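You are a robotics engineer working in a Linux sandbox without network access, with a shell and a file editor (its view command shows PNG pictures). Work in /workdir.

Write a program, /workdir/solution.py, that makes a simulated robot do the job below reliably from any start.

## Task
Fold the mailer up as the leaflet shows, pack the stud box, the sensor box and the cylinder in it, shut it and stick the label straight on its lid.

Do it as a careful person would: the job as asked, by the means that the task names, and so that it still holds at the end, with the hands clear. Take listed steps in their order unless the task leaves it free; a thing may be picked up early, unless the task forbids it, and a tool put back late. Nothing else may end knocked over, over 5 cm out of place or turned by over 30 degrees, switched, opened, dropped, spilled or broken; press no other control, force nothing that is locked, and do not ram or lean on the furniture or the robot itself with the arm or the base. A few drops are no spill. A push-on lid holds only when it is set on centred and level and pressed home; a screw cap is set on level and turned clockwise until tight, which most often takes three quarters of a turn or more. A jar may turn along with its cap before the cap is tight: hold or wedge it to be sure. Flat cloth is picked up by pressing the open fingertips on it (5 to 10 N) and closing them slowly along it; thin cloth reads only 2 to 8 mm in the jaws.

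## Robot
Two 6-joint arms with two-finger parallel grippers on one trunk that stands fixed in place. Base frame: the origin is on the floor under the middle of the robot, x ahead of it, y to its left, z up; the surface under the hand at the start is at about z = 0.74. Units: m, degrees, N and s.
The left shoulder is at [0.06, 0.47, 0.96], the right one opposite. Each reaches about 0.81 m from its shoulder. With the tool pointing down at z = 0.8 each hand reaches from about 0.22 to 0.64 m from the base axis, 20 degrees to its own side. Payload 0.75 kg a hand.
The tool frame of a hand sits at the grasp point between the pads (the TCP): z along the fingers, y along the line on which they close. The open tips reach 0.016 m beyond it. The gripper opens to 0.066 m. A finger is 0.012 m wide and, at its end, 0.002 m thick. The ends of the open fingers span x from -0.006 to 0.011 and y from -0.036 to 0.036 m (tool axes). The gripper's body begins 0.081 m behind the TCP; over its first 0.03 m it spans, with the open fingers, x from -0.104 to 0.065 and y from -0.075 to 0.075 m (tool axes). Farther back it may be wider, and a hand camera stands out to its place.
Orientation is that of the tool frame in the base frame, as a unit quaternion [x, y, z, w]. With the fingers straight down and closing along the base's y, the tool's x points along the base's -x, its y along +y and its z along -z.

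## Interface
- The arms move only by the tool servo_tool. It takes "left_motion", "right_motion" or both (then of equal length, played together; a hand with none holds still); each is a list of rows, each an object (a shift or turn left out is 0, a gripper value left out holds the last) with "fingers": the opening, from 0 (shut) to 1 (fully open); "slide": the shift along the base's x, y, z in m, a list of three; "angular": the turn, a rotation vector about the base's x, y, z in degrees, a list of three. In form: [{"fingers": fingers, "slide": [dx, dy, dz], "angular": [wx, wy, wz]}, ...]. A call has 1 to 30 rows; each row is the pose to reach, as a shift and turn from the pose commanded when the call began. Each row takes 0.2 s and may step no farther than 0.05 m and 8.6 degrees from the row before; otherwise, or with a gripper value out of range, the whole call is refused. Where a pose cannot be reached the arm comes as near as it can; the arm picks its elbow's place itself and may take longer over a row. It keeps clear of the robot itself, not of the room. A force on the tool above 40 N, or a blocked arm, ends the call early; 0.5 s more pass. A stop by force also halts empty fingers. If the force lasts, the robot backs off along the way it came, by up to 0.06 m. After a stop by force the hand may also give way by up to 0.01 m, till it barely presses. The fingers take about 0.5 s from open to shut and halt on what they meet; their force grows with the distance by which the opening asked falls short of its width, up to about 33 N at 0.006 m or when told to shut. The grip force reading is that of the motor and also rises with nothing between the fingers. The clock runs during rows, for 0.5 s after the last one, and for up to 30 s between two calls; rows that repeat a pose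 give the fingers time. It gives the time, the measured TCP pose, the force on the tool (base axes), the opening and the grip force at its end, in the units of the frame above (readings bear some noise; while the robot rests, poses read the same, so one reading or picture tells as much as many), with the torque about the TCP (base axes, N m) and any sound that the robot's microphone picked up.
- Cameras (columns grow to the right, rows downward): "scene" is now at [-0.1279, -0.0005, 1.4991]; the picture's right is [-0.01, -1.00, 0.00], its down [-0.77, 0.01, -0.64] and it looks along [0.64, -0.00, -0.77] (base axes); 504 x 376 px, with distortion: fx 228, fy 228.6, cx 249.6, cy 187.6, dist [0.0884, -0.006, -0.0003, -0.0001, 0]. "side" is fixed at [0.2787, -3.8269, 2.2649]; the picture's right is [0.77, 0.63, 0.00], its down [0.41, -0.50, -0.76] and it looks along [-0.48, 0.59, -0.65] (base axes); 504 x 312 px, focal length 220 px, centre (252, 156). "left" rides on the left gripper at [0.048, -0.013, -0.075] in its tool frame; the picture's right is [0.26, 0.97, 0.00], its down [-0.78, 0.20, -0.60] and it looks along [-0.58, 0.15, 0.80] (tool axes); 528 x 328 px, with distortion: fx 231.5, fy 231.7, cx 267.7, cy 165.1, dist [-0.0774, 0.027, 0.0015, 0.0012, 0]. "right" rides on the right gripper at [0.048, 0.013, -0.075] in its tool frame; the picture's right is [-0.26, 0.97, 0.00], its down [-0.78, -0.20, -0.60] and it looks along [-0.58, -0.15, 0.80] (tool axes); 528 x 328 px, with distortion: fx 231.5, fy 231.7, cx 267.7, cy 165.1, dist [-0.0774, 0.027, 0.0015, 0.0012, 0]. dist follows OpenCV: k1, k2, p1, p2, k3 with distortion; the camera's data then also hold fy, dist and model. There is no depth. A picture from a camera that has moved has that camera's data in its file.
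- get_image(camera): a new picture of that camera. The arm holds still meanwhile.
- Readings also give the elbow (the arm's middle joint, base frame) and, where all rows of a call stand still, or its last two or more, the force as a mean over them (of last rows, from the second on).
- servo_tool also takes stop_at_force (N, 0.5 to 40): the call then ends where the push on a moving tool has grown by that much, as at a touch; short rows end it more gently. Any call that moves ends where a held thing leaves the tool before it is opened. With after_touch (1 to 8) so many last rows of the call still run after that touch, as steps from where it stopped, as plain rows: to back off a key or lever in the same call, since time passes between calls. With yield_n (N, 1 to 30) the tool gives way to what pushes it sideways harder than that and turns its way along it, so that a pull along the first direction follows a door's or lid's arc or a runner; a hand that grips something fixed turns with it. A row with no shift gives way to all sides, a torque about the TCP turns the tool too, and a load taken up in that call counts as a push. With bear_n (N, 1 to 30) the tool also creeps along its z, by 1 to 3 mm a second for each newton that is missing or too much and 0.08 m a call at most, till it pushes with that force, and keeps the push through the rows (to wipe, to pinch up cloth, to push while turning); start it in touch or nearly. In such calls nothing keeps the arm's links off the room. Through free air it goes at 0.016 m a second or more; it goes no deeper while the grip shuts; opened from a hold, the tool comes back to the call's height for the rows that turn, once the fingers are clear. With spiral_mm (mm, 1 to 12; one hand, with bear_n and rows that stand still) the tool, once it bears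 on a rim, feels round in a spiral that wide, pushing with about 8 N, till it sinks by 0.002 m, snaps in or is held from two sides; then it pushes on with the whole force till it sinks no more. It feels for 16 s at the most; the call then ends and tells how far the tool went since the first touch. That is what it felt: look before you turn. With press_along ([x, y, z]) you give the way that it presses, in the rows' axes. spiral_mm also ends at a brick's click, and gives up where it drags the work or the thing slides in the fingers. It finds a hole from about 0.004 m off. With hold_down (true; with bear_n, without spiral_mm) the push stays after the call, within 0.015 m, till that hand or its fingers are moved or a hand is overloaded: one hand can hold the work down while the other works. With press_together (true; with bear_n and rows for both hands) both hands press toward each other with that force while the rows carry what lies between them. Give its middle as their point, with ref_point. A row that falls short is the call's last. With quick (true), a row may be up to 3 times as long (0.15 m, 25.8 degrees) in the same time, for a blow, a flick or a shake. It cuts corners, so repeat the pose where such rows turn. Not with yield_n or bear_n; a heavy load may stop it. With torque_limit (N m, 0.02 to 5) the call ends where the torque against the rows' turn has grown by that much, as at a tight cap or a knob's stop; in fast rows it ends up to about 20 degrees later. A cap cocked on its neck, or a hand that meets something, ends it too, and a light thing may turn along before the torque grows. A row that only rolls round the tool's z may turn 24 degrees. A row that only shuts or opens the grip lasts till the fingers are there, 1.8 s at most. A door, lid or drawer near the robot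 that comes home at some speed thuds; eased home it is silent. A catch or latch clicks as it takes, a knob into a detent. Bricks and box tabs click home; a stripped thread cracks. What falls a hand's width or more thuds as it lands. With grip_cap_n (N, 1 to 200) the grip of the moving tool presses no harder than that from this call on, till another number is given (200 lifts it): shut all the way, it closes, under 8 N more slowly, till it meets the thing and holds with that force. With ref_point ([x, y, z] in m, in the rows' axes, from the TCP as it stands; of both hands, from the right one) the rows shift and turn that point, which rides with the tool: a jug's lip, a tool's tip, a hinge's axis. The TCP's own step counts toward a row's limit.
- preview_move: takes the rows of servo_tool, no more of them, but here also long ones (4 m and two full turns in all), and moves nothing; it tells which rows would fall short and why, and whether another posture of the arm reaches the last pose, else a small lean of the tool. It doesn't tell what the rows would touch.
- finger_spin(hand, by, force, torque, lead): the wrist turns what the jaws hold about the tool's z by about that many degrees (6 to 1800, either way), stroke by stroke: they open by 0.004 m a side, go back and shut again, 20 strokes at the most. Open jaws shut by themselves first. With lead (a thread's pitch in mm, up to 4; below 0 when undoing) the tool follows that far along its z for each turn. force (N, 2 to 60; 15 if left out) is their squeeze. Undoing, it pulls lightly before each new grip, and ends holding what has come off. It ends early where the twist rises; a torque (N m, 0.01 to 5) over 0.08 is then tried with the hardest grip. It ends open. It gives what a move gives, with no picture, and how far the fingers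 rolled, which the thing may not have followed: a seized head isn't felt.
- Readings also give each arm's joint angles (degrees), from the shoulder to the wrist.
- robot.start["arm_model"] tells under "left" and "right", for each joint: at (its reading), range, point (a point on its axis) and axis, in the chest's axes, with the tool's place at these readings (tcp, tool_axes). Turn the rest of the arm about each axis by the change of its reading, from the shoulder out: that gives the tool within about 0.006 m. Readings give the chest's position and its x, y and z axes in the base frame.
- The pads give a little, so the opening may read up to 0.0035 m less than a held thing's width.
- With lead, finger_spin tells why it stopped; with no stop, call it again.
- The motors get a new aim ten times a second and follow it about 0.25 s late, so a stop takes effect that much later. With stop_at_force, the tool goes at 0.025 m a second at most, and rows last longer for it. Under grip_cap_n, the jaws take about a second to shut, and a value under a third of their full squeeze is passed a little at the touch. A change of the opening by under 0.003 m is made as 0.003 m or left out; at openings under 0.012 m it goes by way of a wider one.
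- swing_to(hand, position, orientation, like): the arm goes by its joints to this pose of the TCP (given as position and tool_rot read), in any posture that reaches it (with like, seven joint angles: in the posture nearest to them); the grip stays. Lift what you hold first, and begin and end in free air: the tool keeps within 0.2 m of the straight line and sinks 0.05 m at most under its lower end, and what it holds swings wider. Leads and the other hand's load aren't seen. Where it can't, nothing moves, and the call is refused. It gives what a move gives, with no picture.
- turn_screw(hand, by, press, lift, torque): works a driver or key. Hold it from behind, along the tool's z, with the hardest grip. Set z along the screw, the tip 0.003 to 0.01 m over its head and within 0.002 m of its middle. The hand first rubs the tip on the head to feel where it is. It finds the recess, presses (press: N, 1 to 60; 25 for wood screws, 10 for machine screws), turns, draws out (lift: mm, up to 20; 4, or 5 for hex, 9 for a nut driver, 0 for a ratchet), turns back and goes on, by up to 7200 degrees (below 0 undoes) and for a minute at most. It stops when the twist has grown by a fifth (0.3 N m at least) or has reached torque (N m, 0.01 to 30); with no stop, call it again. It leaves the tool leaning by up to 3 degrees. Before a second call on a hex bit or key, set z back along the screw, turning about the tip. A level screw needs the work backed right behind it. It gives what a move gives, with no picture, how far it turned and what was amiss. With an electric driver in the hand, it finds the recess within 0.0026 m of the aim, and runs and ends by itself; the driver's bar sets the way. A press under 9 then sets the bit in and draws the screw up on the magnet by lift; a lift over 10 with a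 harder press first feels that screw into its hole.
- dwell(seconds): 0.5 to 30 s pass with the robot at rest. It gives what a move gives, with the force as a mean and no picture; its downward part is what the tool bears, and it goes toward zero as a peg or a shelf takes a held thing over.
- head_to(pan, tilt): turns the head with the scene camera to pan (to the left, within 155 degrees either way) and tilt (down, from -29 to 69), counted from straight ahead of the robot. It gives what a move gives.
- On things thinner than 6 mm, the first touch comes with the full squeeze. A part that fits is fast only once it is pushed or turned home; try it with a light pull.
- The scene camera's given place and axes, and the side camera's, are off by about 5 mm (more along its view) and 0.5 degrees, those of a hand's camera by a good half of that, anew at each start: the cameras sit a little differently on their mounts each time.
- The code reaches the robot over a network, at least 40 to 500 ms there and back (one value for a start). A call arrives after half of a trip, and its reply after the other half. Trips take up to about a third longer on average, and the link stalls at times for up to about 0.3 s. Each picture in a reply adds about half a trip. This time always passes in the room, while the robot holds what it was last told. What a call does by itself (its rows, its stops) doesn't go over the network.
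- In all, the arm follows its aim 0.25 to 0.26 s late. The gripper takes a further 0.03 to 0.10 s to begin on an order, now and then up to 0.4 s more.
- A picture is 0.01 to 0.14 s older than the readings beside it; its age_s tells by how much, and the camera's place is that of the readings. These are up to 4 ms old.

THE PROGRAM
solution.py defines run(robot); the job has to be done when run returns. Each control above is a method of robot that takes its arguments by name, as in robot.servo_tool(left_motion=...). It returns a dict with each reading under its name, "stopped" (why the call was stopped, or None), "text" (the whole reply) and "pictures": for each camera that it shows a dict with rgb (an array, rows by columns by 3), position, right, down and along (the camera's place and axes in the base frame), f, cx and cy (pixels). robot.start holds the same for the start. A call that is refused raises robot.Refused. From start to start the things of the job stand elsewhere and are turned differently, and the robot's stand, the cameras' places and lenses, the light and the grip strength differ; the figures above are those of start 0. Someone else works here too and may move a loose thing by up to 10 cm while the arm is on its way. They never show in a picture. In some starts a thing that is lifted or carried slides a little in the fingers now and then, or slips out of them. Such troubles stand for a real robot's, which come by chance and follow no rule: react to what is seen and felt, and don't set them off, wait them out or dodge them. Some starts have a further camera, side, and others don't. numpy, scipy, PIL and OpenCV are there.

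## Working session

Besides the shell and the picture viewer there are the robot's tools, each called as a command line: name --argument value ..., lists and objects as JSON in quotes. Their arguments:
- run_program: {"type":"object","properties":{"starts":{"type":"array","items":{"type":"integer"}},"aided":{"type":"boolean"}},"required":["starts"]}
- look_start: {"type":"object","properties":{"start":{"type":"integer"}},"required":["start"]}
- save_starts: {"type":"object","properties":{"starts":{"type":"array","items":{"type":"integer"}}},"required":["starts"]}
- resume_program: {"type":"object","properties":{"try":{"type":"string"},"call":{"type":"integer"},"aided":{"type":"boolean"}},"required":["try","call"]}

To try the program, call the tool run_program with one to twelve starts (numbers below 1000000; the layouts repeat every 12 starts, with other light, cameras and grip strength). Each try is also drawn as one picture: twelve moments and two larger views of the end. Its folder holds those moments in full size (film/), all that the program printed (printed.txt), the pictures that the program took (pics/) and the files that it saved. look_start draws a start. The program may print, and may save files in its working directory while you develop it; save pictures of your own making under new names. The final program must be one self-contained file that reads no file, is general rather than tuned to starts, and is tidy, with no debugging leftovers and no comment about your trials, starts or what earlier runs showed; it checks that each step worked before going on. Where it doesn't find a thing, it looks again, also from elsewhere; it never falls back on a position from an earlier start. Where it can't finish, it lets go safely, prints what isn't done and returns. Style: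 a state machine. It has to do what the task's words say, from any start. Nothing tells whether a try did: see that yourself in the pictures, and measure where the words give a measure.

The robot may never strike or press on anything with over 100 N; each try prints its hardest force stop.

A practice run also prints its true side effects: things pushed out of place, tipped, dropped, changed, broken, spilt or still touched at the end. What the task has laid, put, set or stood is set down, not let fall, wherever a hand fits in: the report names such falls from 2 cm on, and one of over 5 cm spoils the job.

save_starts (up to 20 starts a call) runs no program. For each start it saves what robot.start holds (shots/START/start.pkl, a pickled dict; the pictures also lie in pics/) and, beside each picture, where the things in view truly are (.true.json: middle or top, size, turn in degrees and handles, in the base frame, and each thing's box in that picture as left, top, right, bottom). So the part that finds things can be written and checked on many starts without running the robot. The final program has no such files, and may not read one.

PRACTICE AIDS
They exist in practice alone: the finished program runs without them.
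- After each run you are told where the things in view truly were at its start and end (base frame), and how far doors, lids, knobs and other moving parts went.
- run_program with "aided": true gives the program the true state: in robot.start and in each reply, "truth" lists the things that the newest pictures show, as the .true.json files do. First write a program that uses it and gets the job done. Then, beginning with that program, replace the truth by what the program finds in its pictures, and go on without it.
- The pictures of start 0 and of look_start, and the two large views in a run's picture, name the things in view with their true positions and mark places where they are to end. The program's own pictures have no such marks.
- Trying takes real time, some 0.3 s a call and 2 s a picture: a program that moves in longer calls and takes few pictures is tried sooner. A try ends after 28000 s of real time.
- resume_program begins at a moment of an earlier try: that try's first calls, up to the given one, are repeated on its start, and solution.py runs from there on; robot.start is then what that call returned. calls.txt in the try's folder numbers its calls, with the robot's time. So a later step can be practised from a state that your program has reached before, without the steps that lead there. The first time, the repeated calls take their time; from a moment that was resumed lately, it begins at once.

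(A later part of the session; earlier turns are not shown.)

```bash
cd /workdir && cat src/10_base.py src/20_arm.py src/25_box.py
```

```text
import re

import numpy as np
import cv2
from scipy.ndimage import map_coordinates
from scipy.optimize import least_squares
from scipy.spatial.transform import Rotation

SIDES = ('left', 'right')
SIGN = {'left': 1, 'right': -1}
MM = 0.001
TABLE = 0.74                                  # height of the bench top
DOWN = np.diag([-1.0, 1.0, -1.0])             # tool axes with the fingers straight down
TIP = np.array([3.3, 0.0, 16.0]) * MM         # middle of the fingertips in the tool frame
FULL_OPENING = 0.066


class Trouble(Exception):
    """A step that cannot be finished."""


def rot(axis, degrees):
    return spin(np.radians(degrees) * np.eye(3)['xyz'.index(axis)])


def spin(vector):
    return cv2.Rodrigues(np.asarray(vector, float))[0]


def unspin(matrix):
    return Rotation.from_matrix(matrix).as_rotvec()


def unit(v):
    v = np.asarray(v, float)
    return v / (np.linalg.norm(v, axis=-1, keepdims=True) + 1e-12)


def wrap(degrees, period=360):
    return (degrees + period / 2) % period - period / 2


def attitude(yaw, lean_x=0.0, lean_y=0.0):
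    """Tool axes: fingers down, turned by yaw, the wrist leaning toward +x and +y (degrees)."""
    return spin(np.radians([-lean_y, lean_x, 0.0])) @ rot('z', yaw) @ DOWN


def pointing(along, camera_side):
    """Tool axes with the fingers along one direction and the hand camera toward another."""
    z = unit(along)
    y = unit(np.cross(z, camera_side))
    return np.array([np.cross(y, z), y, z]).T


def polar(centre, outward, radius, degrees):
    """A point on an upright circle; the angle counts upward from the level direction outward."""
    a = np.radians(degrees)
    return np.asarray(centre, float) + radius * (np.cos(a) * np.r_[outward, 0] + [0, 0, np.sin(a)])


class Place:
    """A frame on the bench top. Its own coordinates are in mm."""

    def __init__(self, x, y, angle):
        self.x, self.y, self.angle = x, y, angle
        self.origin, self.R = np.array([x, y, TABLE]), rot('z', angle)

    def world(self, local):
        return np.asarray(local, float) * MM @ self.R.T + self.origin

    def local(self, world):
        return (np.asarray(world) - self.origin) @ self.R / MM

    def pose(self, point, axes, at=TIP):
        """The TCP pose that puts the tool's point `at` on a local point, with local tool axes."""
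        R = self.R @ axes
        return self.world(point) - R @ at, R

    def shifted(self, dx, dy, turn):
        return Place(self.x + dx, self.y + dy, self.angle + turn)

    def __repr__(self):
        return '(%.4f, %.4f, %.1f)' % (self.x, self.y, self.angle)


# ---------------------------------------------------------------- arms

CAMERA_AT = {'left': np.array([48.0, -13.0, -75.0]) * MM, 'right': np.array([48.0, 13.0, -75.0]) * MM}
CAMERA_AXES = {'left': Rotation.from_matrix([[0.2555, -0.7753, -0.5776], [0.9668, 0.2052, 0.1521],
                                             [0.0, -0.5973, 0.802]]).as_matrix()}
CAMERA_AXES['right'] = np.diag([1, -1, 1]) @ CAMERA_AXES['left'] @ np.diag([-1, 1, 1])
JOINTS = [0, 1, 3, 4, 5, 6]
# Joint behaviour in radians; the terms "per lever" scale with the hand's lever arm about the joint.
STICTION = np.radians([0.18, 0.40, 0.42, 0.17, 0.25, 0.20])
STICTION_PER_LEVER = np.radians([0, 1.4, 0, 0, 0, 0])
SAG_PER_LEVER = np.radians([0, 2.9, 1.1, 1.0, 1.0, 0])
FLEX_PER_LEVER = np.radians([0, 0.2, 1.7, 1.0, 0, 0])
STIFFNESS = np.array([134.0, 300.0, 400.0, 53.0, 110.0, 15.0])     # N m per radian
REVERSAL = np.radians([0.06, 0.08, 0.10, 0.15, 0.15, 0.2])


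class Arm:
    """One arm: its kinematics, its calibration and what it was last told."""

    def __init__(self, start, side):
        model = start['arm_model'][side]
        chest = np.array(start['chest position'])
        self.side = side
        self.zero = np.radians(np.array(model['at'])[JOINTS])
        self.limits = np.radians(np.array(model['range'])[JOINTS])
        self.points = np.array(model['point'])[JOINTS] + chest
        self.axes = unit(np.array(model['axis'])[JOINTS])
        self.tcp = np.array(model['tcp']) + chest
        self.tool = Rotation.from_matrix(np.array(model['tool_axes']).T).as_matrix()
        self.cal = np.zeros(15)               # joint offsets, camera shift, camera turn, base shift
        self.read(start)
        self.goal = self.q.copy()             # motor angles that are wanted
        self.slack = np.zeros(6)              # -1..1: the side on which each joint's friction is taken up
        self.load = np.zeros(3)               # the force that the fingertips are to bear on the work
        self.sent = self.aim(self.goal)

    def read(self, reply):
        side = self.side
        q = np.radians(np.array(reply[side + '_joint angles'])[JOINTS])
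        self.q = self.solve(np.array(reply[side + '_position']),
                            Rotation.from_quat(reply[side + '_tool_rot']).as_matrix(), q, true=False)[0]
        self.width = reply[side + '_grip_width']
        self.force = np.array(reply[side + '_contact_force'])

    def chain(self, q):
        """TCP position, tool axes and Jacobian of the ideal arm."""
        R, t, axes, points = np.eye(3), np.zeros(3), [], []
        for axis, point, turn in zip(self.axes, self.points, q - self.zero):
            axes.append(R @ axis)
            points.append(R @ point + t)
            step = spin(axis * turn)
            t = t + R @ (point - step @ point)
            R = R @ step
        p, axes = R @ self.tcp + t, np.array(axes)
        return p, R @ self.tool, np.vstack([np.cross(axes, p - np.array(points)).T, axes.T])

    def levers(self, q):
        _, R, J = self.chain(q)
        return -(J[:3] + np.cross(J[3:].T, -0.12 * R[:, 2]).T)[2]

    def pose(self, q=None, cal=None):
        """The true TCP pose at given motor angles (by default, where the arm is)."""
        q = self.q if q is None else q
        cal = self.cal if cal is None else cal
        p, R, _ = self.chain(q + cal[:6] - FLEX_PER_LEVER * self.levers(q))
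        return p + cal[12:15], R

    def camera(self, q=None, cal=None):
        cal = self.cal if cal is None else cal
        p, R = self.pose(q, cal)
        return p + R @ (CAMERA_AT[self.side] + cal[6:9]), R @ CAMERA_AXES[self.side] @ spin(cal[9:12])

    def tip(self, at=TIP):
        p, R = self.pose()
        return p + R @ at

    def solve(self, p, R, q, true=True):
        """Motor angles for a pose, and whether the arm can take them."""
        if true:
            p, q = p - self.cal[12:15], q + self.cal[:6]
        for _ in range(40):
            p0, R0, J = self.chain(q)
            error = np.r_[p - p0, unspin(R @ R0.T)]
            if np.abs(error).max() < 1e-5:
                break
            step = np.linalg.solve(J.T @ J + 1e-6 * np.eye(6), J.T @ error)
            q = q + step * min(1.0, 0.3 / np.abs(step).max())
        if true:
            q = q - self.cal[:6] + FLEX_PER_LEVER * self.levers(q - self.cal[:6])
        inside = np.all(q > self.limits[:, 0] + 0.05) and np.all(q < self.limits[:, 1] - 0.05)
        return q, bool(np.abs(error).max() < 1e-3 and inside and q[2] > np.radians(22))

    def natural(self, p, R):
        """A first guess of the motor angles for a pose: elbow up, forearm rolled as little as it can be."""
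        wrist = p - 0.2 * R[:, 2] - self.points[1]
        heading = np.arctan2(wrist[1], wrist[0])
        q = np.array([heading * np.sign(self.axes[0][2]), 0.3, 1.7, 0.0, 0.0, 0.0])
        for _ in range(12):
            at, axes, J = self.chain(q)
            J = J[:3, :3] + np.cross(J[3:, :3].T, -0.2 * axes[:, 2]).T
            q[:3] += np.clip(np.linalg.lstsq(J, wrist + self.points[1] - at + 0.2 * axes[:, 2], rcond=1e-3)[0], -0.4, 0.4)
        _, axes, J = self.chain(q)
        along, across = J[3:, 3], J[3:, 4]
        forward = along * np.sign(along @ axes[:, 2])
        bend = np.cross(forward, R[:, 2])
        q[3] = np.arctan2(np.cross(across, bend) @ along, across @ bend)
        q[4] = np.arctan2(np.linalg.norm(bend), forward @ R[:, 2])
        _, axes, J = self.chain(q)
        q[5] = np.arctan2(np.cross(axes[:, 0], R[:, 0]) @ J[3:, 5], axes[:, 0] @ R[:, 0])
        return q

    def aim(self, q):
        """The pose to command so that the joints come to q against sag, friction and the load."""
        levers = self.levers(q)
        _, R, J = self.chain(q)
        bend = (J[:3] + np.cross(J[3:].T, R @ TIP).T).T @ self.load / STIFFNESS
        friction = self.slack * (STICTION + STICTION_PER_LEVER * np.abs(levers))
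        return self.chain(q - SAG_PER_LEVER * levers + friction + bend)[:2]

    def advance(self, q, load):
        """Takes q as the next goal and gives the pose to command for it."""
        self.slack = np.clip(self.slack + (q - self.goal) / REVERSAL, -1, 1)
        self.goal, self.load = q, load
        return self.aim(q)

    def rebase(self):
        """In free air: takes the measured angles as the ones that the present command leads to."""
        self.goal, self.load = self.q.copy(), np.zeros(3)
        self.sent = self.aim(self.q)

    def miss(self):
        """How far the fingertips are from their goal, as a vector."""
        p, R = self.pose(self.goal)
        return self.tip() - p - R @ TIP


class Hands:
    """Moves both arms along paths of true TCP poses."""

    def __init__(self, robot):
        self.robot = robot
        self.arms = {side: Arm(robot.start, side) for side in SIDES}
        self.reply = robot.start
        self.clicks = 0

    def __getitem__(self, side):
        return self.arms[side]

    def take(self, reply):
        self.reply = reply
        self.clicks += sum(line.count('click') for line in reply['text'].split('\n') if line.startswith('heard'))
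        for arm in self.arms.values():
            arm.read(reply)

    def trace(self, side, poses, speed):
        """Motor angles, one set a row, along straight lines through the poses."""
        arm = self.arms[side]
        q, (p0, R0), rows = arm.goal, arm.pose(arm.goal), []
        for p, R in poses:
            turn, a, b = unspin(R @ R0.T), p0 + R0 @ TIP, p + R @ TIP
            n = int(max(np.linalg.norm(b - a) / (0.2 * speed), np.degrees(np.linalg.norm(turn)) / 5.5)) + 1
            for f in np.arange(1, n + 1) / n:
                Rf = spin(turn * f) @ R0
                q, fine = arm.solve(a + (b - a) * f - Rf @ TIP, Rf, q)
                if not fine:
                    raise Trouble('the %s hand cannot reach %s' % (side, np.round(p, 3)))
                rows.append(q)
            p0, R0 = p, R
        return rows

    def move(self, paths, speed=0.12, fingers=None, **options):
        """paths: for each moving hand its poses. fingers: for each hand the opening in m."""
        self.play({side: self.trace(side, poses, speed) for side, poses in paths.items()}, fingers, **options)

    def play(self, plans, fingers=None, load=None, **options):
        """plans: for each moving hand its motor angles. load: the force, or forces in turn, that it is to bear."""
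        fingers = fingers or {}
        plans = {**{side: [self.arms[side].goal] for side in fingers}, **plans}
        count = max(map(len, plans.values()))
        aims = [{} for _ in range(count)]
        for side, plan in plans.items():
            arm = self.arms[side]
            marks = np.vstack([arm.load, arm.load if load is None else load])
            widths = np.atleast_1d(fingers.get(side, np.nan))
            for i, aim in enumerate(aims):
                force = np.array([np.interp((i + 1) / count, np.linspace(0, 1, len(marks)), m) for m in marks.T])
                aim[side] = (*arm.advance(plan[-(-(i + 1) * len(plan) // count) - 1], force), widths[min(i, len(widths) - 1)])
        aims.append(aims[-1])
        while aims:
            aims = aims[self.send(aims, **options):]

    def send(self, aims, carrying=False, **options):
        """Sends as many aims (pose and opening, by hand) as fit into one call. Gives the number that are done."""
        first = last = {side: self.arms[side].sent for side in aims[0]}
        call, source = {side + '_motion': [] for side in first}, []
        for i, aim in enumerate(aims):
            ways = {s: (aim[s][0] - last[s][0], unspin(aim[s][1] @ last[s][1].T)) for s in aim}
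            parts = max(int(max(np.linalg.norm(shift) / 0.045, np.linalg.norm(turn) / 0.14)) + 1 for shift, turn in ways.values())
            if len(source) + parts > 30:
                break
            for side, (shift, turn) in ways.items():
                for f in np.arange(1, parts + 1) / parts:
                    row = {'slide': (last[side][0] + f * shift - first[side][0]).tolist(),
                           'angular': np.degrees(unspin(spin(f * turn) @ last[side][1] @ first[side][1].T)).tolist()}
                    if np.isfinite(aim[side][2]):
                        row['fingers'] = float(np.clip(aim[side][2] / FULL_OPENING, 0, 1))
                    call[side + '_motion'].append(row)
                self.arms[side].sent = aim[side][:2]
            source, last = source + [i] * parts, aim
        self.take(self.robot.servo_tool(**call, **options))
        stopped = self.reply['stopped'] or 'out of reach' * ('approached as far' in self.reply['text'])
        if not stopped:
            return source[-1] + 1
        goals = {side: self.arms[side].goal for side in first}
        for side in first:
            self.arms[side].slack[:] = 0
            self.arms[side].rebase()
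        row = re.search(r'row (\d+)', stopped)
        if 'left the tool' in stopped and row and not carrying:
            for side in first:
                self.arms[side].goal = goals[side]
            return min(source[min(int(row[1]), len(source)) - 1], len(aims) - 1)
        raise Trouble('a move was cut short (%s)' % stopped)

    def go(self, side, *poses, speed=0.12, fingers=None, **options):
        self.move({side: poses}, speed, None if fingers is None else {side: fingers}, **options)

    def swing(self, poses, fingers=None):
        """Goes by the joints to one pose for each hand; for long ways through free air."""
        plans = {}
        for side, (p, R) in poses.items():
            arm = self.arms[side]
            q, fine = arm.solve(p, R, arm.natural(p, R))
            if not fine:
                raise Trouble('the %s hand cannot reach %s' % (side, np.round(p, 3)))
            n = int(max(np.abs(q - arm.goal) / np.radians([4, 4, 6, 7, 7, 7]))) + 1
            plans[side] = [arm.goal + (q - arm.goal) * f for f in np.arange(1, n + 1) / n]
        self.play(plans, fingers)

    def settle(self, side, within=1.2 * MM, tries=3):
        """In free air: corrects the arm till its fingertips are on their goal."""
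        arm = self.arms[side]
        goal = arm.goal
        for _ in range(tries):
            if np.linalg.norm(arm.miss()) < within:
                break
            arm.rebase()
            self.play({side: [goal]})
        arm.rebase()

    def press(self, side, force):
        """From a pose that just touches: bears on the work with a force (base axes), without sliding."""
        self.play({side: [self.arms[side].goal] * 3}, load=force)

    def insist(self, side, most, tries=2):
        """Against a springy load: aims beyond the goal, by `most` at the most, till the fingertips get there."""
        arm = self.arms[side]
        (p, R), extra = arm.pose(arm.goal), np.zeros(3)
        for _ in range(tries):
            extra += p + R @ TIP - arm.tip()
            extra *= min(1.0, most / np.linalg.norm(extra))
            self.go(side, (p + extra, R), speed=0.06)

    def grip(self, side, width, rows=0, **options):
        """Sets the opening: at once, or little by little over so many rows."""
        arm = self.arms[side]
        self.play({side: [arm.goal] * max(rows, 3)}, {side: np.linspace(arm.width, width, rows + 1)[1:] if rows else width},
                  **options)

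    def dwell(self, seconds):
        self.take(self.robot.dwell(seconds=seconds))

    def shoot(self, camera):
        picture = self.robot.get_image(camera=camera)['pictures'][camera]
        return View(picture, self.arms.get(camera))


# ---------------------------------------------------------------- the mailer

def mirrored(half):
    return list(half) + [(x, -y) for x, y in half[::-1]]


def panel_table():
    """For each panel: its parent, a point on its crease, the crease's axis, and its outline on the flat blank."""
    panels = {'floor': (None, (0, 0), (0, 0), mirrored([(-56.5, 98.2), (56.5, 98.2)])),
              'front': ('floor', (-56.5, 0), (0, 1), mirrored([(-56.5, 95), (-119.5, 95)])),
              'back': ('floor', (56.5, 0), (0, -1), mirrored([(56.5, 95), (119.5, 95)])),
              'lid': ('back', (119.5, 0), (0, -1), mirrored([(119.5, 87), (229.5, 87)])),
              'flap': ('lid', (229.5, 0), (0, -1), mirrored([(229.5, 83), (270, 83), (283, 77), (288.7, 64)]))}
    ear = [(60, 95), (60, 147.5), (103, 147.5), (117, 122), (117, 95)]
    for side, s in SIGN.items():
        for name, parent, outline in (
                ('outer', 'floor', [(-58, 98.2), (-58, 161.3), (58, 161.3), (58, 98.2)]),
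                ('top', side + ' outer', [(-55, 161.3), (-55, 168.1), (55, 168.1), (55, 161.3)]),
                ('inner', side + ' top', [(-54.5, 168.1), (-52.5, 230), (52.5, 230), (54.5, 168.1)]),
                ('front ear', 'front', [(-x, y) for x, y in ear]),
                ('back ear', 'back', ear),
                ('wing', 'lid', [(121, 87), (127, 103.5), (136.5, 117.5), (150, 130.5), (169, 141), (204.5, 141),
                                 (223.5, 87)])):
            panels[side + ' ' + name] = (parent, (0, s * outline[0][1]), (s, 0), [(x, s * y) for x, y in outline])
    return panels


PANELS = panel_table()
CARD = 3.0                                    # thickness of the card in mm; the creases lie in its middle


def panel_frames(folds):
    """For each panel the turn and shift that take its points on the flat blank to where they are folded to."""
    frames = {'floor': (np.eye(3), np.zeros(3))}
    for name, (parent, point, axis, _) in PANELS.items():
        if parent:
            R, t = frames[parent]
            turn, point = spin(np.radians(folds.get(name, 0.0)) * np.r_[axis, 0]), np.r_[point, CARD / 2]
            frames[name] = (R @ turn, R @ (point - turn @ point) + t)
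    return frames


def on_panel(name, folds, x, y, lift=0.0):
    """Where a point of the flat blank is once folded; lift counts from the middle of the card to its upper face."""
    R, t = panel_frames(folds)[name]
    return R @ [x, y, CARD / 2 + lift] + t
```

```bash
cd /workdir && cat src/30_view.py src/40_survey.py src/50_hand.py src/60_fold.py src/70_shut.py
```

```text
# ---------------------------------------------------------------- pictures

class View:
    """A picture, with the motor angles at which a hand camera took it."""

    def __init__(self, picture, arm=None):
        self.arm = arm
        self.q = None if arm is None else arm.q.copy()
        self.width = None if arm is None else arm.width
        self.lens = (picture['f'], picture.get('fy', picture['f']), picture['cx'], picture['cy'])
        self.dist = np.array(picture.get('dist', np.zeros(5)), float)
        self.given = (np.array(picture['position']), Rotation.from_matrix(
            np.array([picture['right'], picture['down'], picture['along']]).T).as_matrix())
        self.rgb = cv2.GaussianBlur(np.asarray(picture['rgb'], np.float32), (0, 0), 0.7)
        self.gray = self.rgb.mean(2)
        self.warm = self.rgb[..., 0] - self.rgb[..., 2]
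        self.tint = self.warm / (3 * self.gray + 20)
        self.camera = self.given if arm is None else arm.camera()

    def project(self, points, camera=None):
        c, R = camera or self.camera
        X = (np.asarray(points) - c) @ R
        z = np.maximum(X[..., 2], 1e-3)
        x, y = X[..., 0] / z, X[..., 1] / z
        k1, k2, p1, p2, _ = self.dist
        r2 = np.minimum(x * x + y * y, 4.0)
        g = 1 + k1 * r2 + k2 * r2 * r2
        fx, fy, cx, cy = self.lens
        return np.stack([fx * (x * g + 2 * p1 * x * y + p2 * (r2 + 2 * x * x)) + cx,
                         fy * (y * g + p1 * (r2 + 2 * y * y) + 2 * p2 * x * y) + cy], -1)

    def sample(self, image, uv):
        return map_coordinates(image, [uv[..., 1], uv[..., 0]], order=1, cval=np.nan)

    def normals(self, points, tangents, outward, camera=None):
        """Pixels of edge points and the edge's normals there, pointing outward."""
        uv = self.project(points, camera)
        t = unit(self.project(points + tangents * MM, camera) - uv)
        n = np.stack([t[:, 1], -t[:, 0]], -1)
        return uv, n * np.sign(((self.project(points + outward * MM, camera) - uv) * n).sum(1))[:, None]

    def resample(self, points):
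        uv = self.project(points).astype(np.float32)
        return cv2.remap(self.rgb, uv[..., 0], uv[..., 1], cv2.INTER_LINEAR)


def robust_step(J, r, scale, prior):
    """The step x that best makes J x = r, with outliers beyond scale, and its information matrix."""
    x = np.zeros(J.shape[1])
    for _ in range(6):
        w = 1 / (1 + ((r - J @ x) / scale) ** 2)
        A = J.T @ (J * w[:, None])
        x = np.linalg.solve(A + prior, J.T @ (w * r))
    return x, A


def polyline_samples(lines, step):
    """Points along half of a symmetric outline, mirrored too, with their outward normals."""
    points, normals = [], []
    for line in lines:
        for a, b in zip(np.array(line[:-1], float), np.array(line[1:], float)):
            n, t = max(1, int(np.linalg.norm(b - a) / step)), unit(b - a)
            for f in (np.arange(n) + 0.5) / n:
                for sign in (1, -1):
                    points.append([*(a + f * (b - a)) * [1, sign], 0])
                    normals.append([-t[1], t[0] * sign, 0])
    return np.array(points), np.array(normals)


# The flat blank in mm: X runs toward the lid, Y to the left, from the middle of the floor panel.
BLANK_EDGES = [[(-119.5, 12), (-119.5, 93)], [(-117, 99), (-117, 122), (-103, 147.5), (-61, 147.5)],
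               [(-58, 150), (-58, 161)], [(-54.5, 170), (-52.5, 230), (-42, 230)], [(-17, 230), (17, 230)],
               [(42, 230), (52.5, 230), (54.5, 170)], [(58, 161), (58, 150)],
               [(61, 147.5), (103, 147.5), (117, 122), (117, 103)],
               [(127, 103.5), (136.5, 117.5), (150, 130.5), (169, 141), (204.5, 141), (222.5, 90)],
               [(242, 83), (270, 83), (283, 77), (288.7, 64), (288.7, 0)]]
BLANK_HALF = [p for line in BLANK_EDGES[:8] for p in line] + [(120, 88)] + BLANK_EDGES[8] + BLANK_EDGES[9]
BLANK = np.array(BLANK_HALF + [(x, -y) for x, y in BLANK_HALF[::-1]], np.float32)
EDGE_POINTS, EDGE_NORMALS = polyline_samples(BLANK_EDGES, 6)


def cardness(view):
    """From +1 on brown card to -1 on the blue bench; 0 on what is dark or of another colour."""
    return np.clip((view.tint - 0.05) / 0.08, -1, 1) * np.clip((view.gray - 30) / 15, 0, 1) * (view.tint < 0.42)


def blank_edges(view, place, camera, radius):
    """Seeks the blank's rim near where it should be. Gives its points, pixels, normals and offsets."""
    points, outward = place.world(EDGE_POINTS), EDGE_NORMALS @ place.R.T
    points[:, 2] += np.where(((camera[0] - points) * outward).sum(1) > 0, 0.5, 3.0) * MM
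    uv, n = view.normals(points, np.cross(outward, [0, 0, 1]), outward, camera)
    s = np.arange(-radius - 4, radius + 4.01, 0.5)
    line = uv[:, None] + s[None, :, None] * n[:, None]
    tint, gray, warm = (view.sample(image, line) for image in (view.tint, view.gray, view.warm))
    fits = (tint[:, :-16] > 0.10) & (tint[:, 16:] < tint[:, :-16] - 0.16) & (gray[:, 16:] > 28)
    slope = np.nan_to_num(np.where(fits, warm[:, 7:-9] - warm[:, 9:-7], 0))
    near = np.clip(slope.argmax(1)[:, None] + np.arange(-2, 3), 0, slope.shape[1] - 1)
    w = np.maximum(np.take_along_axis(slope, near, 1), 0) ** 2
    offset = (w * s[8:-8][near]).sum(1) / (w.sum(1) + 1e-9)
    ok = (slope.max(1) > 3) & (((points - camera[0]) @ camera[1])[:, 2] > 0.03)
    return points[ok], uv[ok], n[ok], offset[ok]


def blank_match(view, card, place, camera):
    """How well card lies just inside, and bench just outside, the blank's rim."""
    inner, outer = (np.nan_to_num(view.sample(card, view.project(place.world(EDGE_POINTS + d * EDGE_NORMALS), camera)))
                    for d in (-7, 7))
    return float(np.sum(inner - outer))


def fit_camera(view, place, search):
    """The true pose of a hand camera from the flat blank, its information matrix and the rim points seen."""
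    c, R = view.camera
    if search:
        card, pivot = cv2.GaussianBlur(cardness(view), (0, 0), 3), view.arm.pose(view.q)[0]
        best = np.zeros(3)
        for step, n in ((2.0, 3), (0.8, 1)):
            grid = best + np.radians(step) * (np.indices((2 * n + 1,) * 3).reshape(3, -1).T - n)
            best = max(grid, key=lambda v: blank_match(view, card, place, (pivot + spin(v) @ (c - pivot), spin(v) @ R)))
        c, R = pivot + spin(best) @ (c - pivot), spin(best) @ R
    for radius in (14, 10, 6, 4, 3, 2, 2) if search else (6, 4, 2, 2):
        points, uv, n, offset = blank_edges(view, place, (c, R), radius)
        if len(points) < 25:
            return (c, R), np.zeros((6, 6)), 0
        J = np.array([((view.project(points, (c + e[:3], spin(e[3:]) @ R)) - uv) * n).sum(1) / 1e-5
                      for e in np.eye(6) * 1e-5]).T
        x, A = robust_step(J, offset, max(0.7, radius / 4), np.diag([1e4] * 3 + [300] * 3) * (3 if radius > 6 else 0.2))
        c, R = c + x[:3], spin(x[3:]) @ R
    return (c, R), A, int(np.sum(np.abs(offset - J @ x) < 1.0))


def find_blank(view):
    """The place of the flat blank in a scene picture, or None."""
    cell = 4 * MM
    x, y = np.meshgrid(np.arange(-0.15, 0.9, cell), np.arange(-0.6, 0.75, cell), indexing='ij')
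    uv = view.project(np.stack([x, y, np.full_like(x, TABLE)], -1))
    card = np.nan_to_num(view.sample(cardness(view), uv)).astype(np.float32) * (x > 0.19) * (x < 0.72)
    best = (0, None)
    for angle in range(-90, 91, 3):
        shape = np.zeros((161, 161), np.uint8)
        cv2.fillPoly(shape, [np.round((BLANK @ rot('z', angle)[:2, :2].T)[:, ::-1] / 4 + 80).astype(np.int32)], 1)
        pattern = 2.0 * shape - cv2.dilate(shape, np.ones((11, 11)))
        score = cv2.matchTemplate(card.astype(np.float32), pattern.astype(np.float32), cv2.TM_CCORR)
        i, j = np.unravel_index(score.argmax(), score.shape)
        if score[i, j] / np.abs(pattern).sum() > best[0]:
            best = (score[i, j] / np.abs(pattern).sum(), Place(x[i + 80, 0], y[0, j + 80], angle))
    return fit_blank([view], best[1], (4, 3, 2, 2))[0] if best[0] > 0.35 else None


def fit_blank(views, place, radii):
    """Refines the place of the flat blank. Also gives the number of rim points that agree."""
    for radius in radii:
        J, r = [], []
        for view in views:
            points, uv, n, offset = blank_edges(view, place, view.camera, radius)
            arm = points - place.origin
            J.append(np.array([((view.project(points + d * 1e-5) - uv) * n).sum(1) / 1e-5
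                               for d in (np.array([1, 0, 0]), np.array([0, 1, 0]), np.cross([0, 0, 1], arm))]).T)
            r.append(offset)
        J, r = np.vstack(J), np.concatenate(r)
        x, _ = robust_step(J, r, max(1.0, radius / 3), np.eye(3) * 100)
        place = place.shifted(x[0], x[1], np.degrees(x[2]))
    return place, int(np.sum(np.abs(r - J @ x) < 1.5))


# ---------------------------------------------------------------- calibration

def finger_edges():
    """Points and tangents along the outline of the open fingers as their camera sees them."""
    corners = np.array([[-9.87, 35, -9], [-1.83, 33, 15.9], [8.41, 33.1, 15.9], [13.76, 43, -9]]) * MM
    spans = (np.linspace(0, 0.92, 8), np.linspace(0.2, 0.8, 6), np.linspace(0.08, 1, 8))
    points = np.vstack([a + f[:, None] * (b - a) for a, b, f in zip(corners, corners[1:], spans)])
    tangents = np.vstack([np.tile(unit(b - a), (len(f), 1)) for a, b, f in zip(corners, corners[1:], spans)])
    return np.vstack([points, points * [1, -1, 1]]), np.vstack([tangents, tangents * [1, -1, 1]])


def fit_mount(views):
    """How a hand camera sits on its mount, from the outline of its open fingers. Also the information matrix."""
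    view, side = views[0], views[0].arm.side
    gray = np.mean([v.gray for v in views], 0)
    points, tangents = finger_edges()
    middles = np.repeat(points.reshape(2, -1, 3).mean(1), len(points) // 2, 0)
    x, prior = np.zeros(6), np.diag([1 / 0.003 ** 2] * 3 + [1 / 0.005 ** 2] * 3)

    def camera(x):
        return CAMERA_AT[side] + x[:3], CAMERA_AXES[side] @ spin(x[3:])

    for radius in (16, 10, 5, 2, 2):
        uv, n = view.normals(points, tangents, unit(points - middles), camera(x))
        s = np.arange(-radius - 1, radius + 1.01, 0.25)
        profile = np.nan_to_num(view.sample(gray, uv[:, None] + s[None, :, None] * n[:, None]))
        slope = (profile[:, 8:] - profile[:, :-8]) * (radius < 3 or profile[:, :-8] < np.median(profile[:, 0]) + 15)
        ok = slope.max(1) > 8
        J = np.array([((view.project(points, camera(x + e)) - uv) * n).sum(1) / 1e-5 for e in np.eye(6) * 1e-5]).T[ok]
        x, A = robust_step(J, s[4:-4][slope.argmax(1)][ok] + J @ x, max(0.5, radius / 3), prior)
    return x, A + prior


CAL_SPREAD = np.r_[np.radians([1.0, 1.0, 1.0, 3.0, 3.0, 3.0]), [0.003] * 3, [0.005] * 3, [0.001] * 3]


def calibrate(arms, sightings, places, seen):
    """Fits both arms' errors, and the places at which the blank lay, to the camera poses found from it.

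    sightings: (view, index of the place); seen: the places as the scene camera gave them."""
    mounts = {side: fit_mount([v for v, _ in sightings if v.arm.side == side])
              for side in SIDES if any(v.arm.side == side for v, _ in sightings)}
    for search in (True, False):
        found = []
        for view, k in sightings:
            view.camera = view.arm.camera(view.q)
            (c, R), A, count = fit_camera(view, places[k], search and not view.arm.cal.any())
            if count >= 35:
                spread = 1.5 * np.linalg.inv(A + np.eye(6)) + np.diag([0.0007 ** 2] * 3 + [0.002 ** 2] * 3)
                found.append((view, k, places[k].local(c), places[k].R.T @ R, np.linalg.inv(np.linalg.cholesky(spread))))

        def unpack(x):
            return {'left': x[:15], 'right': x[15:30]}, [s.shifted(*d) for s, d in zip(seen, x[30:].reshape(-1, 3))]

        def errors(x):
            cals, at = unpack(x)
            out = [x[:30] / np.tile(CAL_SPREAD, 2) * np.tile([1] * 6 + [0.1] * 6 + [1] * 3, 2),
                   (x[30:].reshape(-1, 3) / [0.007, 0.007, 0.7]).ravel()]
            out += [np.linalg.cholesky(A).T @ (cals[side][6:12] - m) for side, (m, A) in mounts.items()]
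            for view, k, c, R, weight in found:
                c0, R0 = view.arm.camera(view.q, cals[view.arm.side])
                out.append(weight @ np.r_[at[k].world(c) - c0, unspin(at[k].R @ R @ R0.T)])
            return np.concatenate(out)

        x = np.r_[arms['left'].cal, arms['right'].cal,
                  np.ravel([(p.x - s.x, p.y - s.y, p.angle - s.angle) for p, s in zip(places, seen)])]
        scale = np.r_[CAL_SPREAD, CAL_SPREAD, np.tile([0.005, 0.005, 0.5], len(seen))]
        fit = least_squares(errors, x, loss='soft_l1', f_scale=1.5, x_scale=scale, max_nfev=6)
        cals, places = unpack(fit.x)
        for side in mounts:
            arms[side].cal = cals[side].copy()
    return places, {side: sum(f[0].arm.side == side for f in found) for side in SIDES}, fit.cost / max(1, len(found))


# ---------------------------------------------------------------- survey

def rest_pose(side):
    R = attitude(-20 * SIGN[side])
    return np.array([0.27, 0.43 * SIGN[side], 0.98]) - R @ TIP, R


def survey_poses(side, place):
    """Poses from which a hand camera sees much of the flat blank, with the wrist held in different ways."""
    s = SIGN[side]
    middle = Place(np.clip(place.x, 0.30, 0.36), s * max(s * place.y, -0.05), 0)
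    return [middle.pose([x, s * y, z], attitude(s * yaw, 0, s * lean)) for x, y, z, yaw, lean in
            ((0, 150, 125, -90, 0), (90, 110, 105, -135, 5), (10, 110, 85, -85, 30), (0, 60, 60, -60, 15),
             (-30, 70, 80, -5, 30))]


# ---------------------------------------------------------------- a hand at the mailer

NO_LOAD = np.zeros(3)
OUTWARD = np.array([0.0, 1.0])


def pad(axes, toward, opening):
    """The tip of the pad, in the tool frame, of the finger that lies toward a direction."""
    return TIP + [0, np.sign(axes[:, 1] @ np.r_[toward, 0][:3]) * opening * MM / 2, 0]


class Hand:
    """One hand, moved in the frame of a thing: in mm, and mirrored so that Y points to the hand's own side."""

    def __init__(self, hands, side, thing):
        self.hands, self.side, self.thing, self.arm = hands, side, thing, hands[side]
        self.mirror = np.diag([1.0, SIGN[side], 1.0])

    def pose(self, point, axes, at=TIP):
        return self.thing.place.pose(self.mirror @ point, self.mirror @ axes @ self.mirror, self.mirror @ at)

    def where(self, at=TIP):
        return self.mirror @ self.thing.place.local(self.arm.tip(self.mirror @ at))

    def axes(self):
        return self.mirror @ self.thing.place.R.T @ self.arm.pose(self.arm.goal)[1] @ self.mirror

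    def opening(self):
        return self.arm.width / MM

    def force(self, load):
        return None if load is None else np.asarray(load, float) @ self.mirror @ self.thing.place.R.T

    def go(self, *steps, at=TIP, load=None, opening=None, speed=120, **options):
        """Moves the tool's point `at` through (point, tool axes) steps, bearing a load or loads in turn."""
        self.hands.go(self.side, *[self.pose(point, axes, at) for point, axes in steps], speed=speed * MM,
                      fingers=None if opening is None else opening * MM, load=self.force(load), **options)

    def shift(self, *shifts, **options):
        """Moves through shifts from where the fingertips are, without turning."""
        point, axes = self.where(), self.axes()
        self.go(*[(point + shift, axes) for shift in shifts], **options)

    def sweep(self, *steps, speed=60, load=None, **options):
        """Moves through (point, tool axes, opening) steps, with the fingers keeping pace."""
        first, plan, widths = self.arm.goal, [], [self.arm.width]
        for point, axes, opening in steps:
            rows = self.hands.trace(self.side, [self.pose(point, axes)], speed * MM)
            plan, self.arm.goal = plan + rows, rows[-1]
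            widths += list(np.linspace(widths[-1], opening * MM, len(rows) + 1)[1:])
        self.arm.goal = first
        self.hands.play({self.side: plan}, {self.side: widths[1:]}, self.force(load), **options)

    def swing(self, point, axes, opening, at=TIP):
        self.hands.swing({self.side: self.pose(point, axes, at)}, {self.side: opening * MM})

    def grip(self, opening, cap=200, rows=0):
        self.hands.grip(self.side, opening * MM, rows, grip_cap_n=cap)

    def settle(self):
        self.hands.settle(self.side)

    def press(self, load):
        self.hands.press(self.side, self.force(load))

    def relax(self):
        """Takes the load off where the hand is."""
        self.hands.play({self.side: [self.arm.q.copy()]}, load=NO_LOAD)

    def pin(self, x, y, axes, opening, force=10.0):
        """Pins the card to the bench with the fingertips."""
        self.go(([x, y, 30], axes), ([x, y, 12], axes), opening=opening)
        self.settle()
        self.go(([x, y, CARD + 1], axes), speed=30)
        self.press([0, 0, -force])

    def let_go(self, height):
        self.relax()
        self.shift([0, 0, 8], [0, 0, height])

    def catch_edge(self, edge, outward, axes, opening, down=4, push=4):
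        """Sets a fingertip on the bench beside an edge of the card and slides it against that edge."""
        edge, out, at = np.r_[edge, 0], np.r_[outward, 0], pad(axes, outward, opening)
        self.go((edge + 5 * out + [0, 0, 8], axes), at=at, opening=opening)
        self.settle()
        self.go((edge + 5 * out, axes), at=at, speed=20, load=[NO_LOAD, [0, 0, -down]])
        self.go((edge - 2 * out, axes), at=at, speed=12, load=-push * out - [0, 0, down])


# ---------------------------------------------------------------- folding the side walls

def on_inner_wall(outer, rolled, depth):
    """A point on the far face of the left inner wall, `depth` from its crease; `rolled` is both upper creases' sum."""
    top = min(0.7 * rolled, 90)
    return on_panel('left inner', {'left outer': outer, 'left top': top, 'left inner': rolled - top}, 0, 168.1 + depth, -2)


def fold_ear(hand, end, wall, wall_pushed):
    """Bends an ear far inward with the shut fingers, so that it stays in."""
    s, name = (1 if end == 'back' else -1), 'left %s ear' % end

    def touch(angle):
        folds = {end: np.interp(angle, [-20, 50, 120], [wall, *wall_pushed]), name: angle}
        return (on_panel(name, folds, s * 90, 135, -5),
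                attitude(-90, np.interp(angle, [0, 60, 150], [-12 * (s < 0), 0, -8 * s]), 35))

    point, axes = touch(-35)
    hand.go((point + [0, 0, 50], axes), (point, axes), opening=0)
    hand.go(*[touch(a) for a in (-20, 0, 20, 40, 60, 75, 90, 105, 120, 130, 140, 152)], speed=80)
    hand.hands.dwell(3)
    point, axes = touch(65)
    hand.go(*[touch(a) for a in (130, 110, 90, 70)], (point + [0, 40, 25], axes), (point + [0, 45, 50], axes))


def astride(lean=0):
    """Tool axes for a finger on either side of a side wall, with the wrist leaning outward and away from the lid."""
    return rot('y', -12) @ attitude(0, 0, lean)


SIDE_FOOT = np.array([0, 98.2, CARD / 2])        # the creases of the left side wall on the flat blank
SIDE_RIDGE = np.array([0, 168.1, CARD / 2])


def lift_inner_wall(hand):
    """Catches the rim of a flat inner wall and bends it up, so that it stays clear of the bench."""
    axes, centre, angles = attitude(0, 0, 11), SIDE_RIDGE - [0, 1.5, 0], range(4, 81, 4)
    at = pad(axes, OUTWARD, 42)
    hand.go(([0, 230, 60], axes), at=at, opening=42)
    hand.catch_edge([0, 230], OUTWARD, axes, 42)
    hand.go(*[(polar(centre, OUTWARD, 60.5, a), axes) for a in angles], at=at, speed=80,
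            load=[polar(NO_LOAD, OUTWARD, -5, a) + polar(NO_LOAD, OUTWARD, 2, a + 90) for a in angles])
    hand.go(*[(polar(centre, OUTWARD, r, a), axes) for r, a in ((62, 65), (66, 50), (85, 48))], at=at, load=[NO_LOAD] * 5)


def pinch_inner_wall(hand, angle):
    """Takes the lifted inner wall by its faces."""
    axes, point = astride(25), polar(SIDE_RIDGE, OUTWARD, 35, angle)
    hand.go((point - 50 * axes[:, 2], axes), (point, axes), opening=44)
    hand.sweep((polar(SIDE_RIDGE, OUTWARD, 35, 65), axes, 0), speed=15)


def crease_side_wall(hand):
    """Stands the side up by the pinched inner wall, then clamps the top strip and bends the crease under it."""
    hand.go(*[(polar(polar(SIDE_FOOT, OUTWARD, 69, a), OUTWARD, 35, 65 + a / 3.6), astride(25 - a / 3.6))
              for a in range(10, 91, 10)], speed=70)
    hand.grip(0, cap=4)
    hand.go(([0, 98, 63], astride()), speed=40, load=[[0, 0, -6]] * 6)
    hand.grip(0)
    hand.go(*[(polar(SIDE_FOOT, OUTWARD, 63, a), astride(lean)) for a, lean in
              ((75, -3), (60, -6), (45, -9), (30, -12), (12, -15), (30, -12), (45, -9), (60, -6), (75, -3), (88, 0),
               (70, 5), (50, 10))], speed=70, load=[NO_LOAD] * 12)
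    hand.grip(44)
    hand.shift(-85 * astride(10)[:, 2])


def roll_side_wall(hand):
    """One finger pushes the inner wall up and over while the other backs the outer wall."""
    def touch(outer, rolled, depth, lean, opening=None):
        axes, inner = astride(lean), on_inner_wall(outer, rolled, depth)
        opening = (100.2 - inner[1]) / axes[1, 1] if opening is None else opening
        return inner + axes[:, 1] * opening / 2, axes, opening

    point, axes, _ = touch(45, 50, 24, 30, 20)
    hand.go((point + [0, 35, 60], axes), (point + [0, 35, 0], axes), opening=20)
    hand.sweep(*[touch(*step) for step in ((45, 50, 24, 30, 20), (60, 54, 24, 30, 30), (75, 58, 24, 30, 45), (88, 64, 24, 30, 50),
                                           (90, 76, 26, 30, 46), (90, 90, 29, 28), (90, 105, 32, 22), (90, 120, 34, 14),
                                           (90, 135, 37, 7), (90, 148, 42, 0))])


def squeeze_side_wall(hand):
    """Squeezes the double wall low down, which brings its tabs over their slots."""
    hand.sweep(([0, 83, 17], astride(), 36), speed=30)
    hand.sweep(([0, 95, 17], astride(), 0), speed=12)


# ---------------------------------------------------------------- shutting the lid

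def on_lid(lid, point, axes):
    """A point and tool axes that are given on the flat blank, as they are with the lid at an angle."""
    R, t = panel_frames({'back': 90, 'lid': lid})['lid']
    return R @ point + t, R @ axes


def beside(lean, tilt, yaw=0):
    """Tool axes on the flat blank: the wrist leans outward, then swings toward the flap."""
    return rot('x', -lean) @ attitude(yaw, tilt)


WING_CREASE = np.array([185, 87, CARD / 2])
FLAP_CREASE = np.array([229.5, 55, CARD / 2])


def flap_pose(lid, flap, out=0):
    axes = rot('y', -flap) @ beside(90, 12 - flap / 12, 180)
    return on_lid(lid, polar(FLAP_CREASE, [1, 0], 40, flap) - out * axes[:, 2], axes)


def wedge(lid, flap, depth, out=0, tilt=22):
    """Fingers astride the edge between lid and flap, from the side; they hold the flap at the given angle."""
    axes, half = rot('y', 90 - flap / 2) @ beside(90, tilt, 180), np.radians(90 - flap / 2)
    point = polar([229.5, 62, CARD / 2], [1, 0], depth, 90 + flap / 2) - out * axes[:, 2]
    return (*on_lid(lid, point, axes), min(2 * (depth + 5) * np.tan(half) + CARD / np.cos(half), 66))
```

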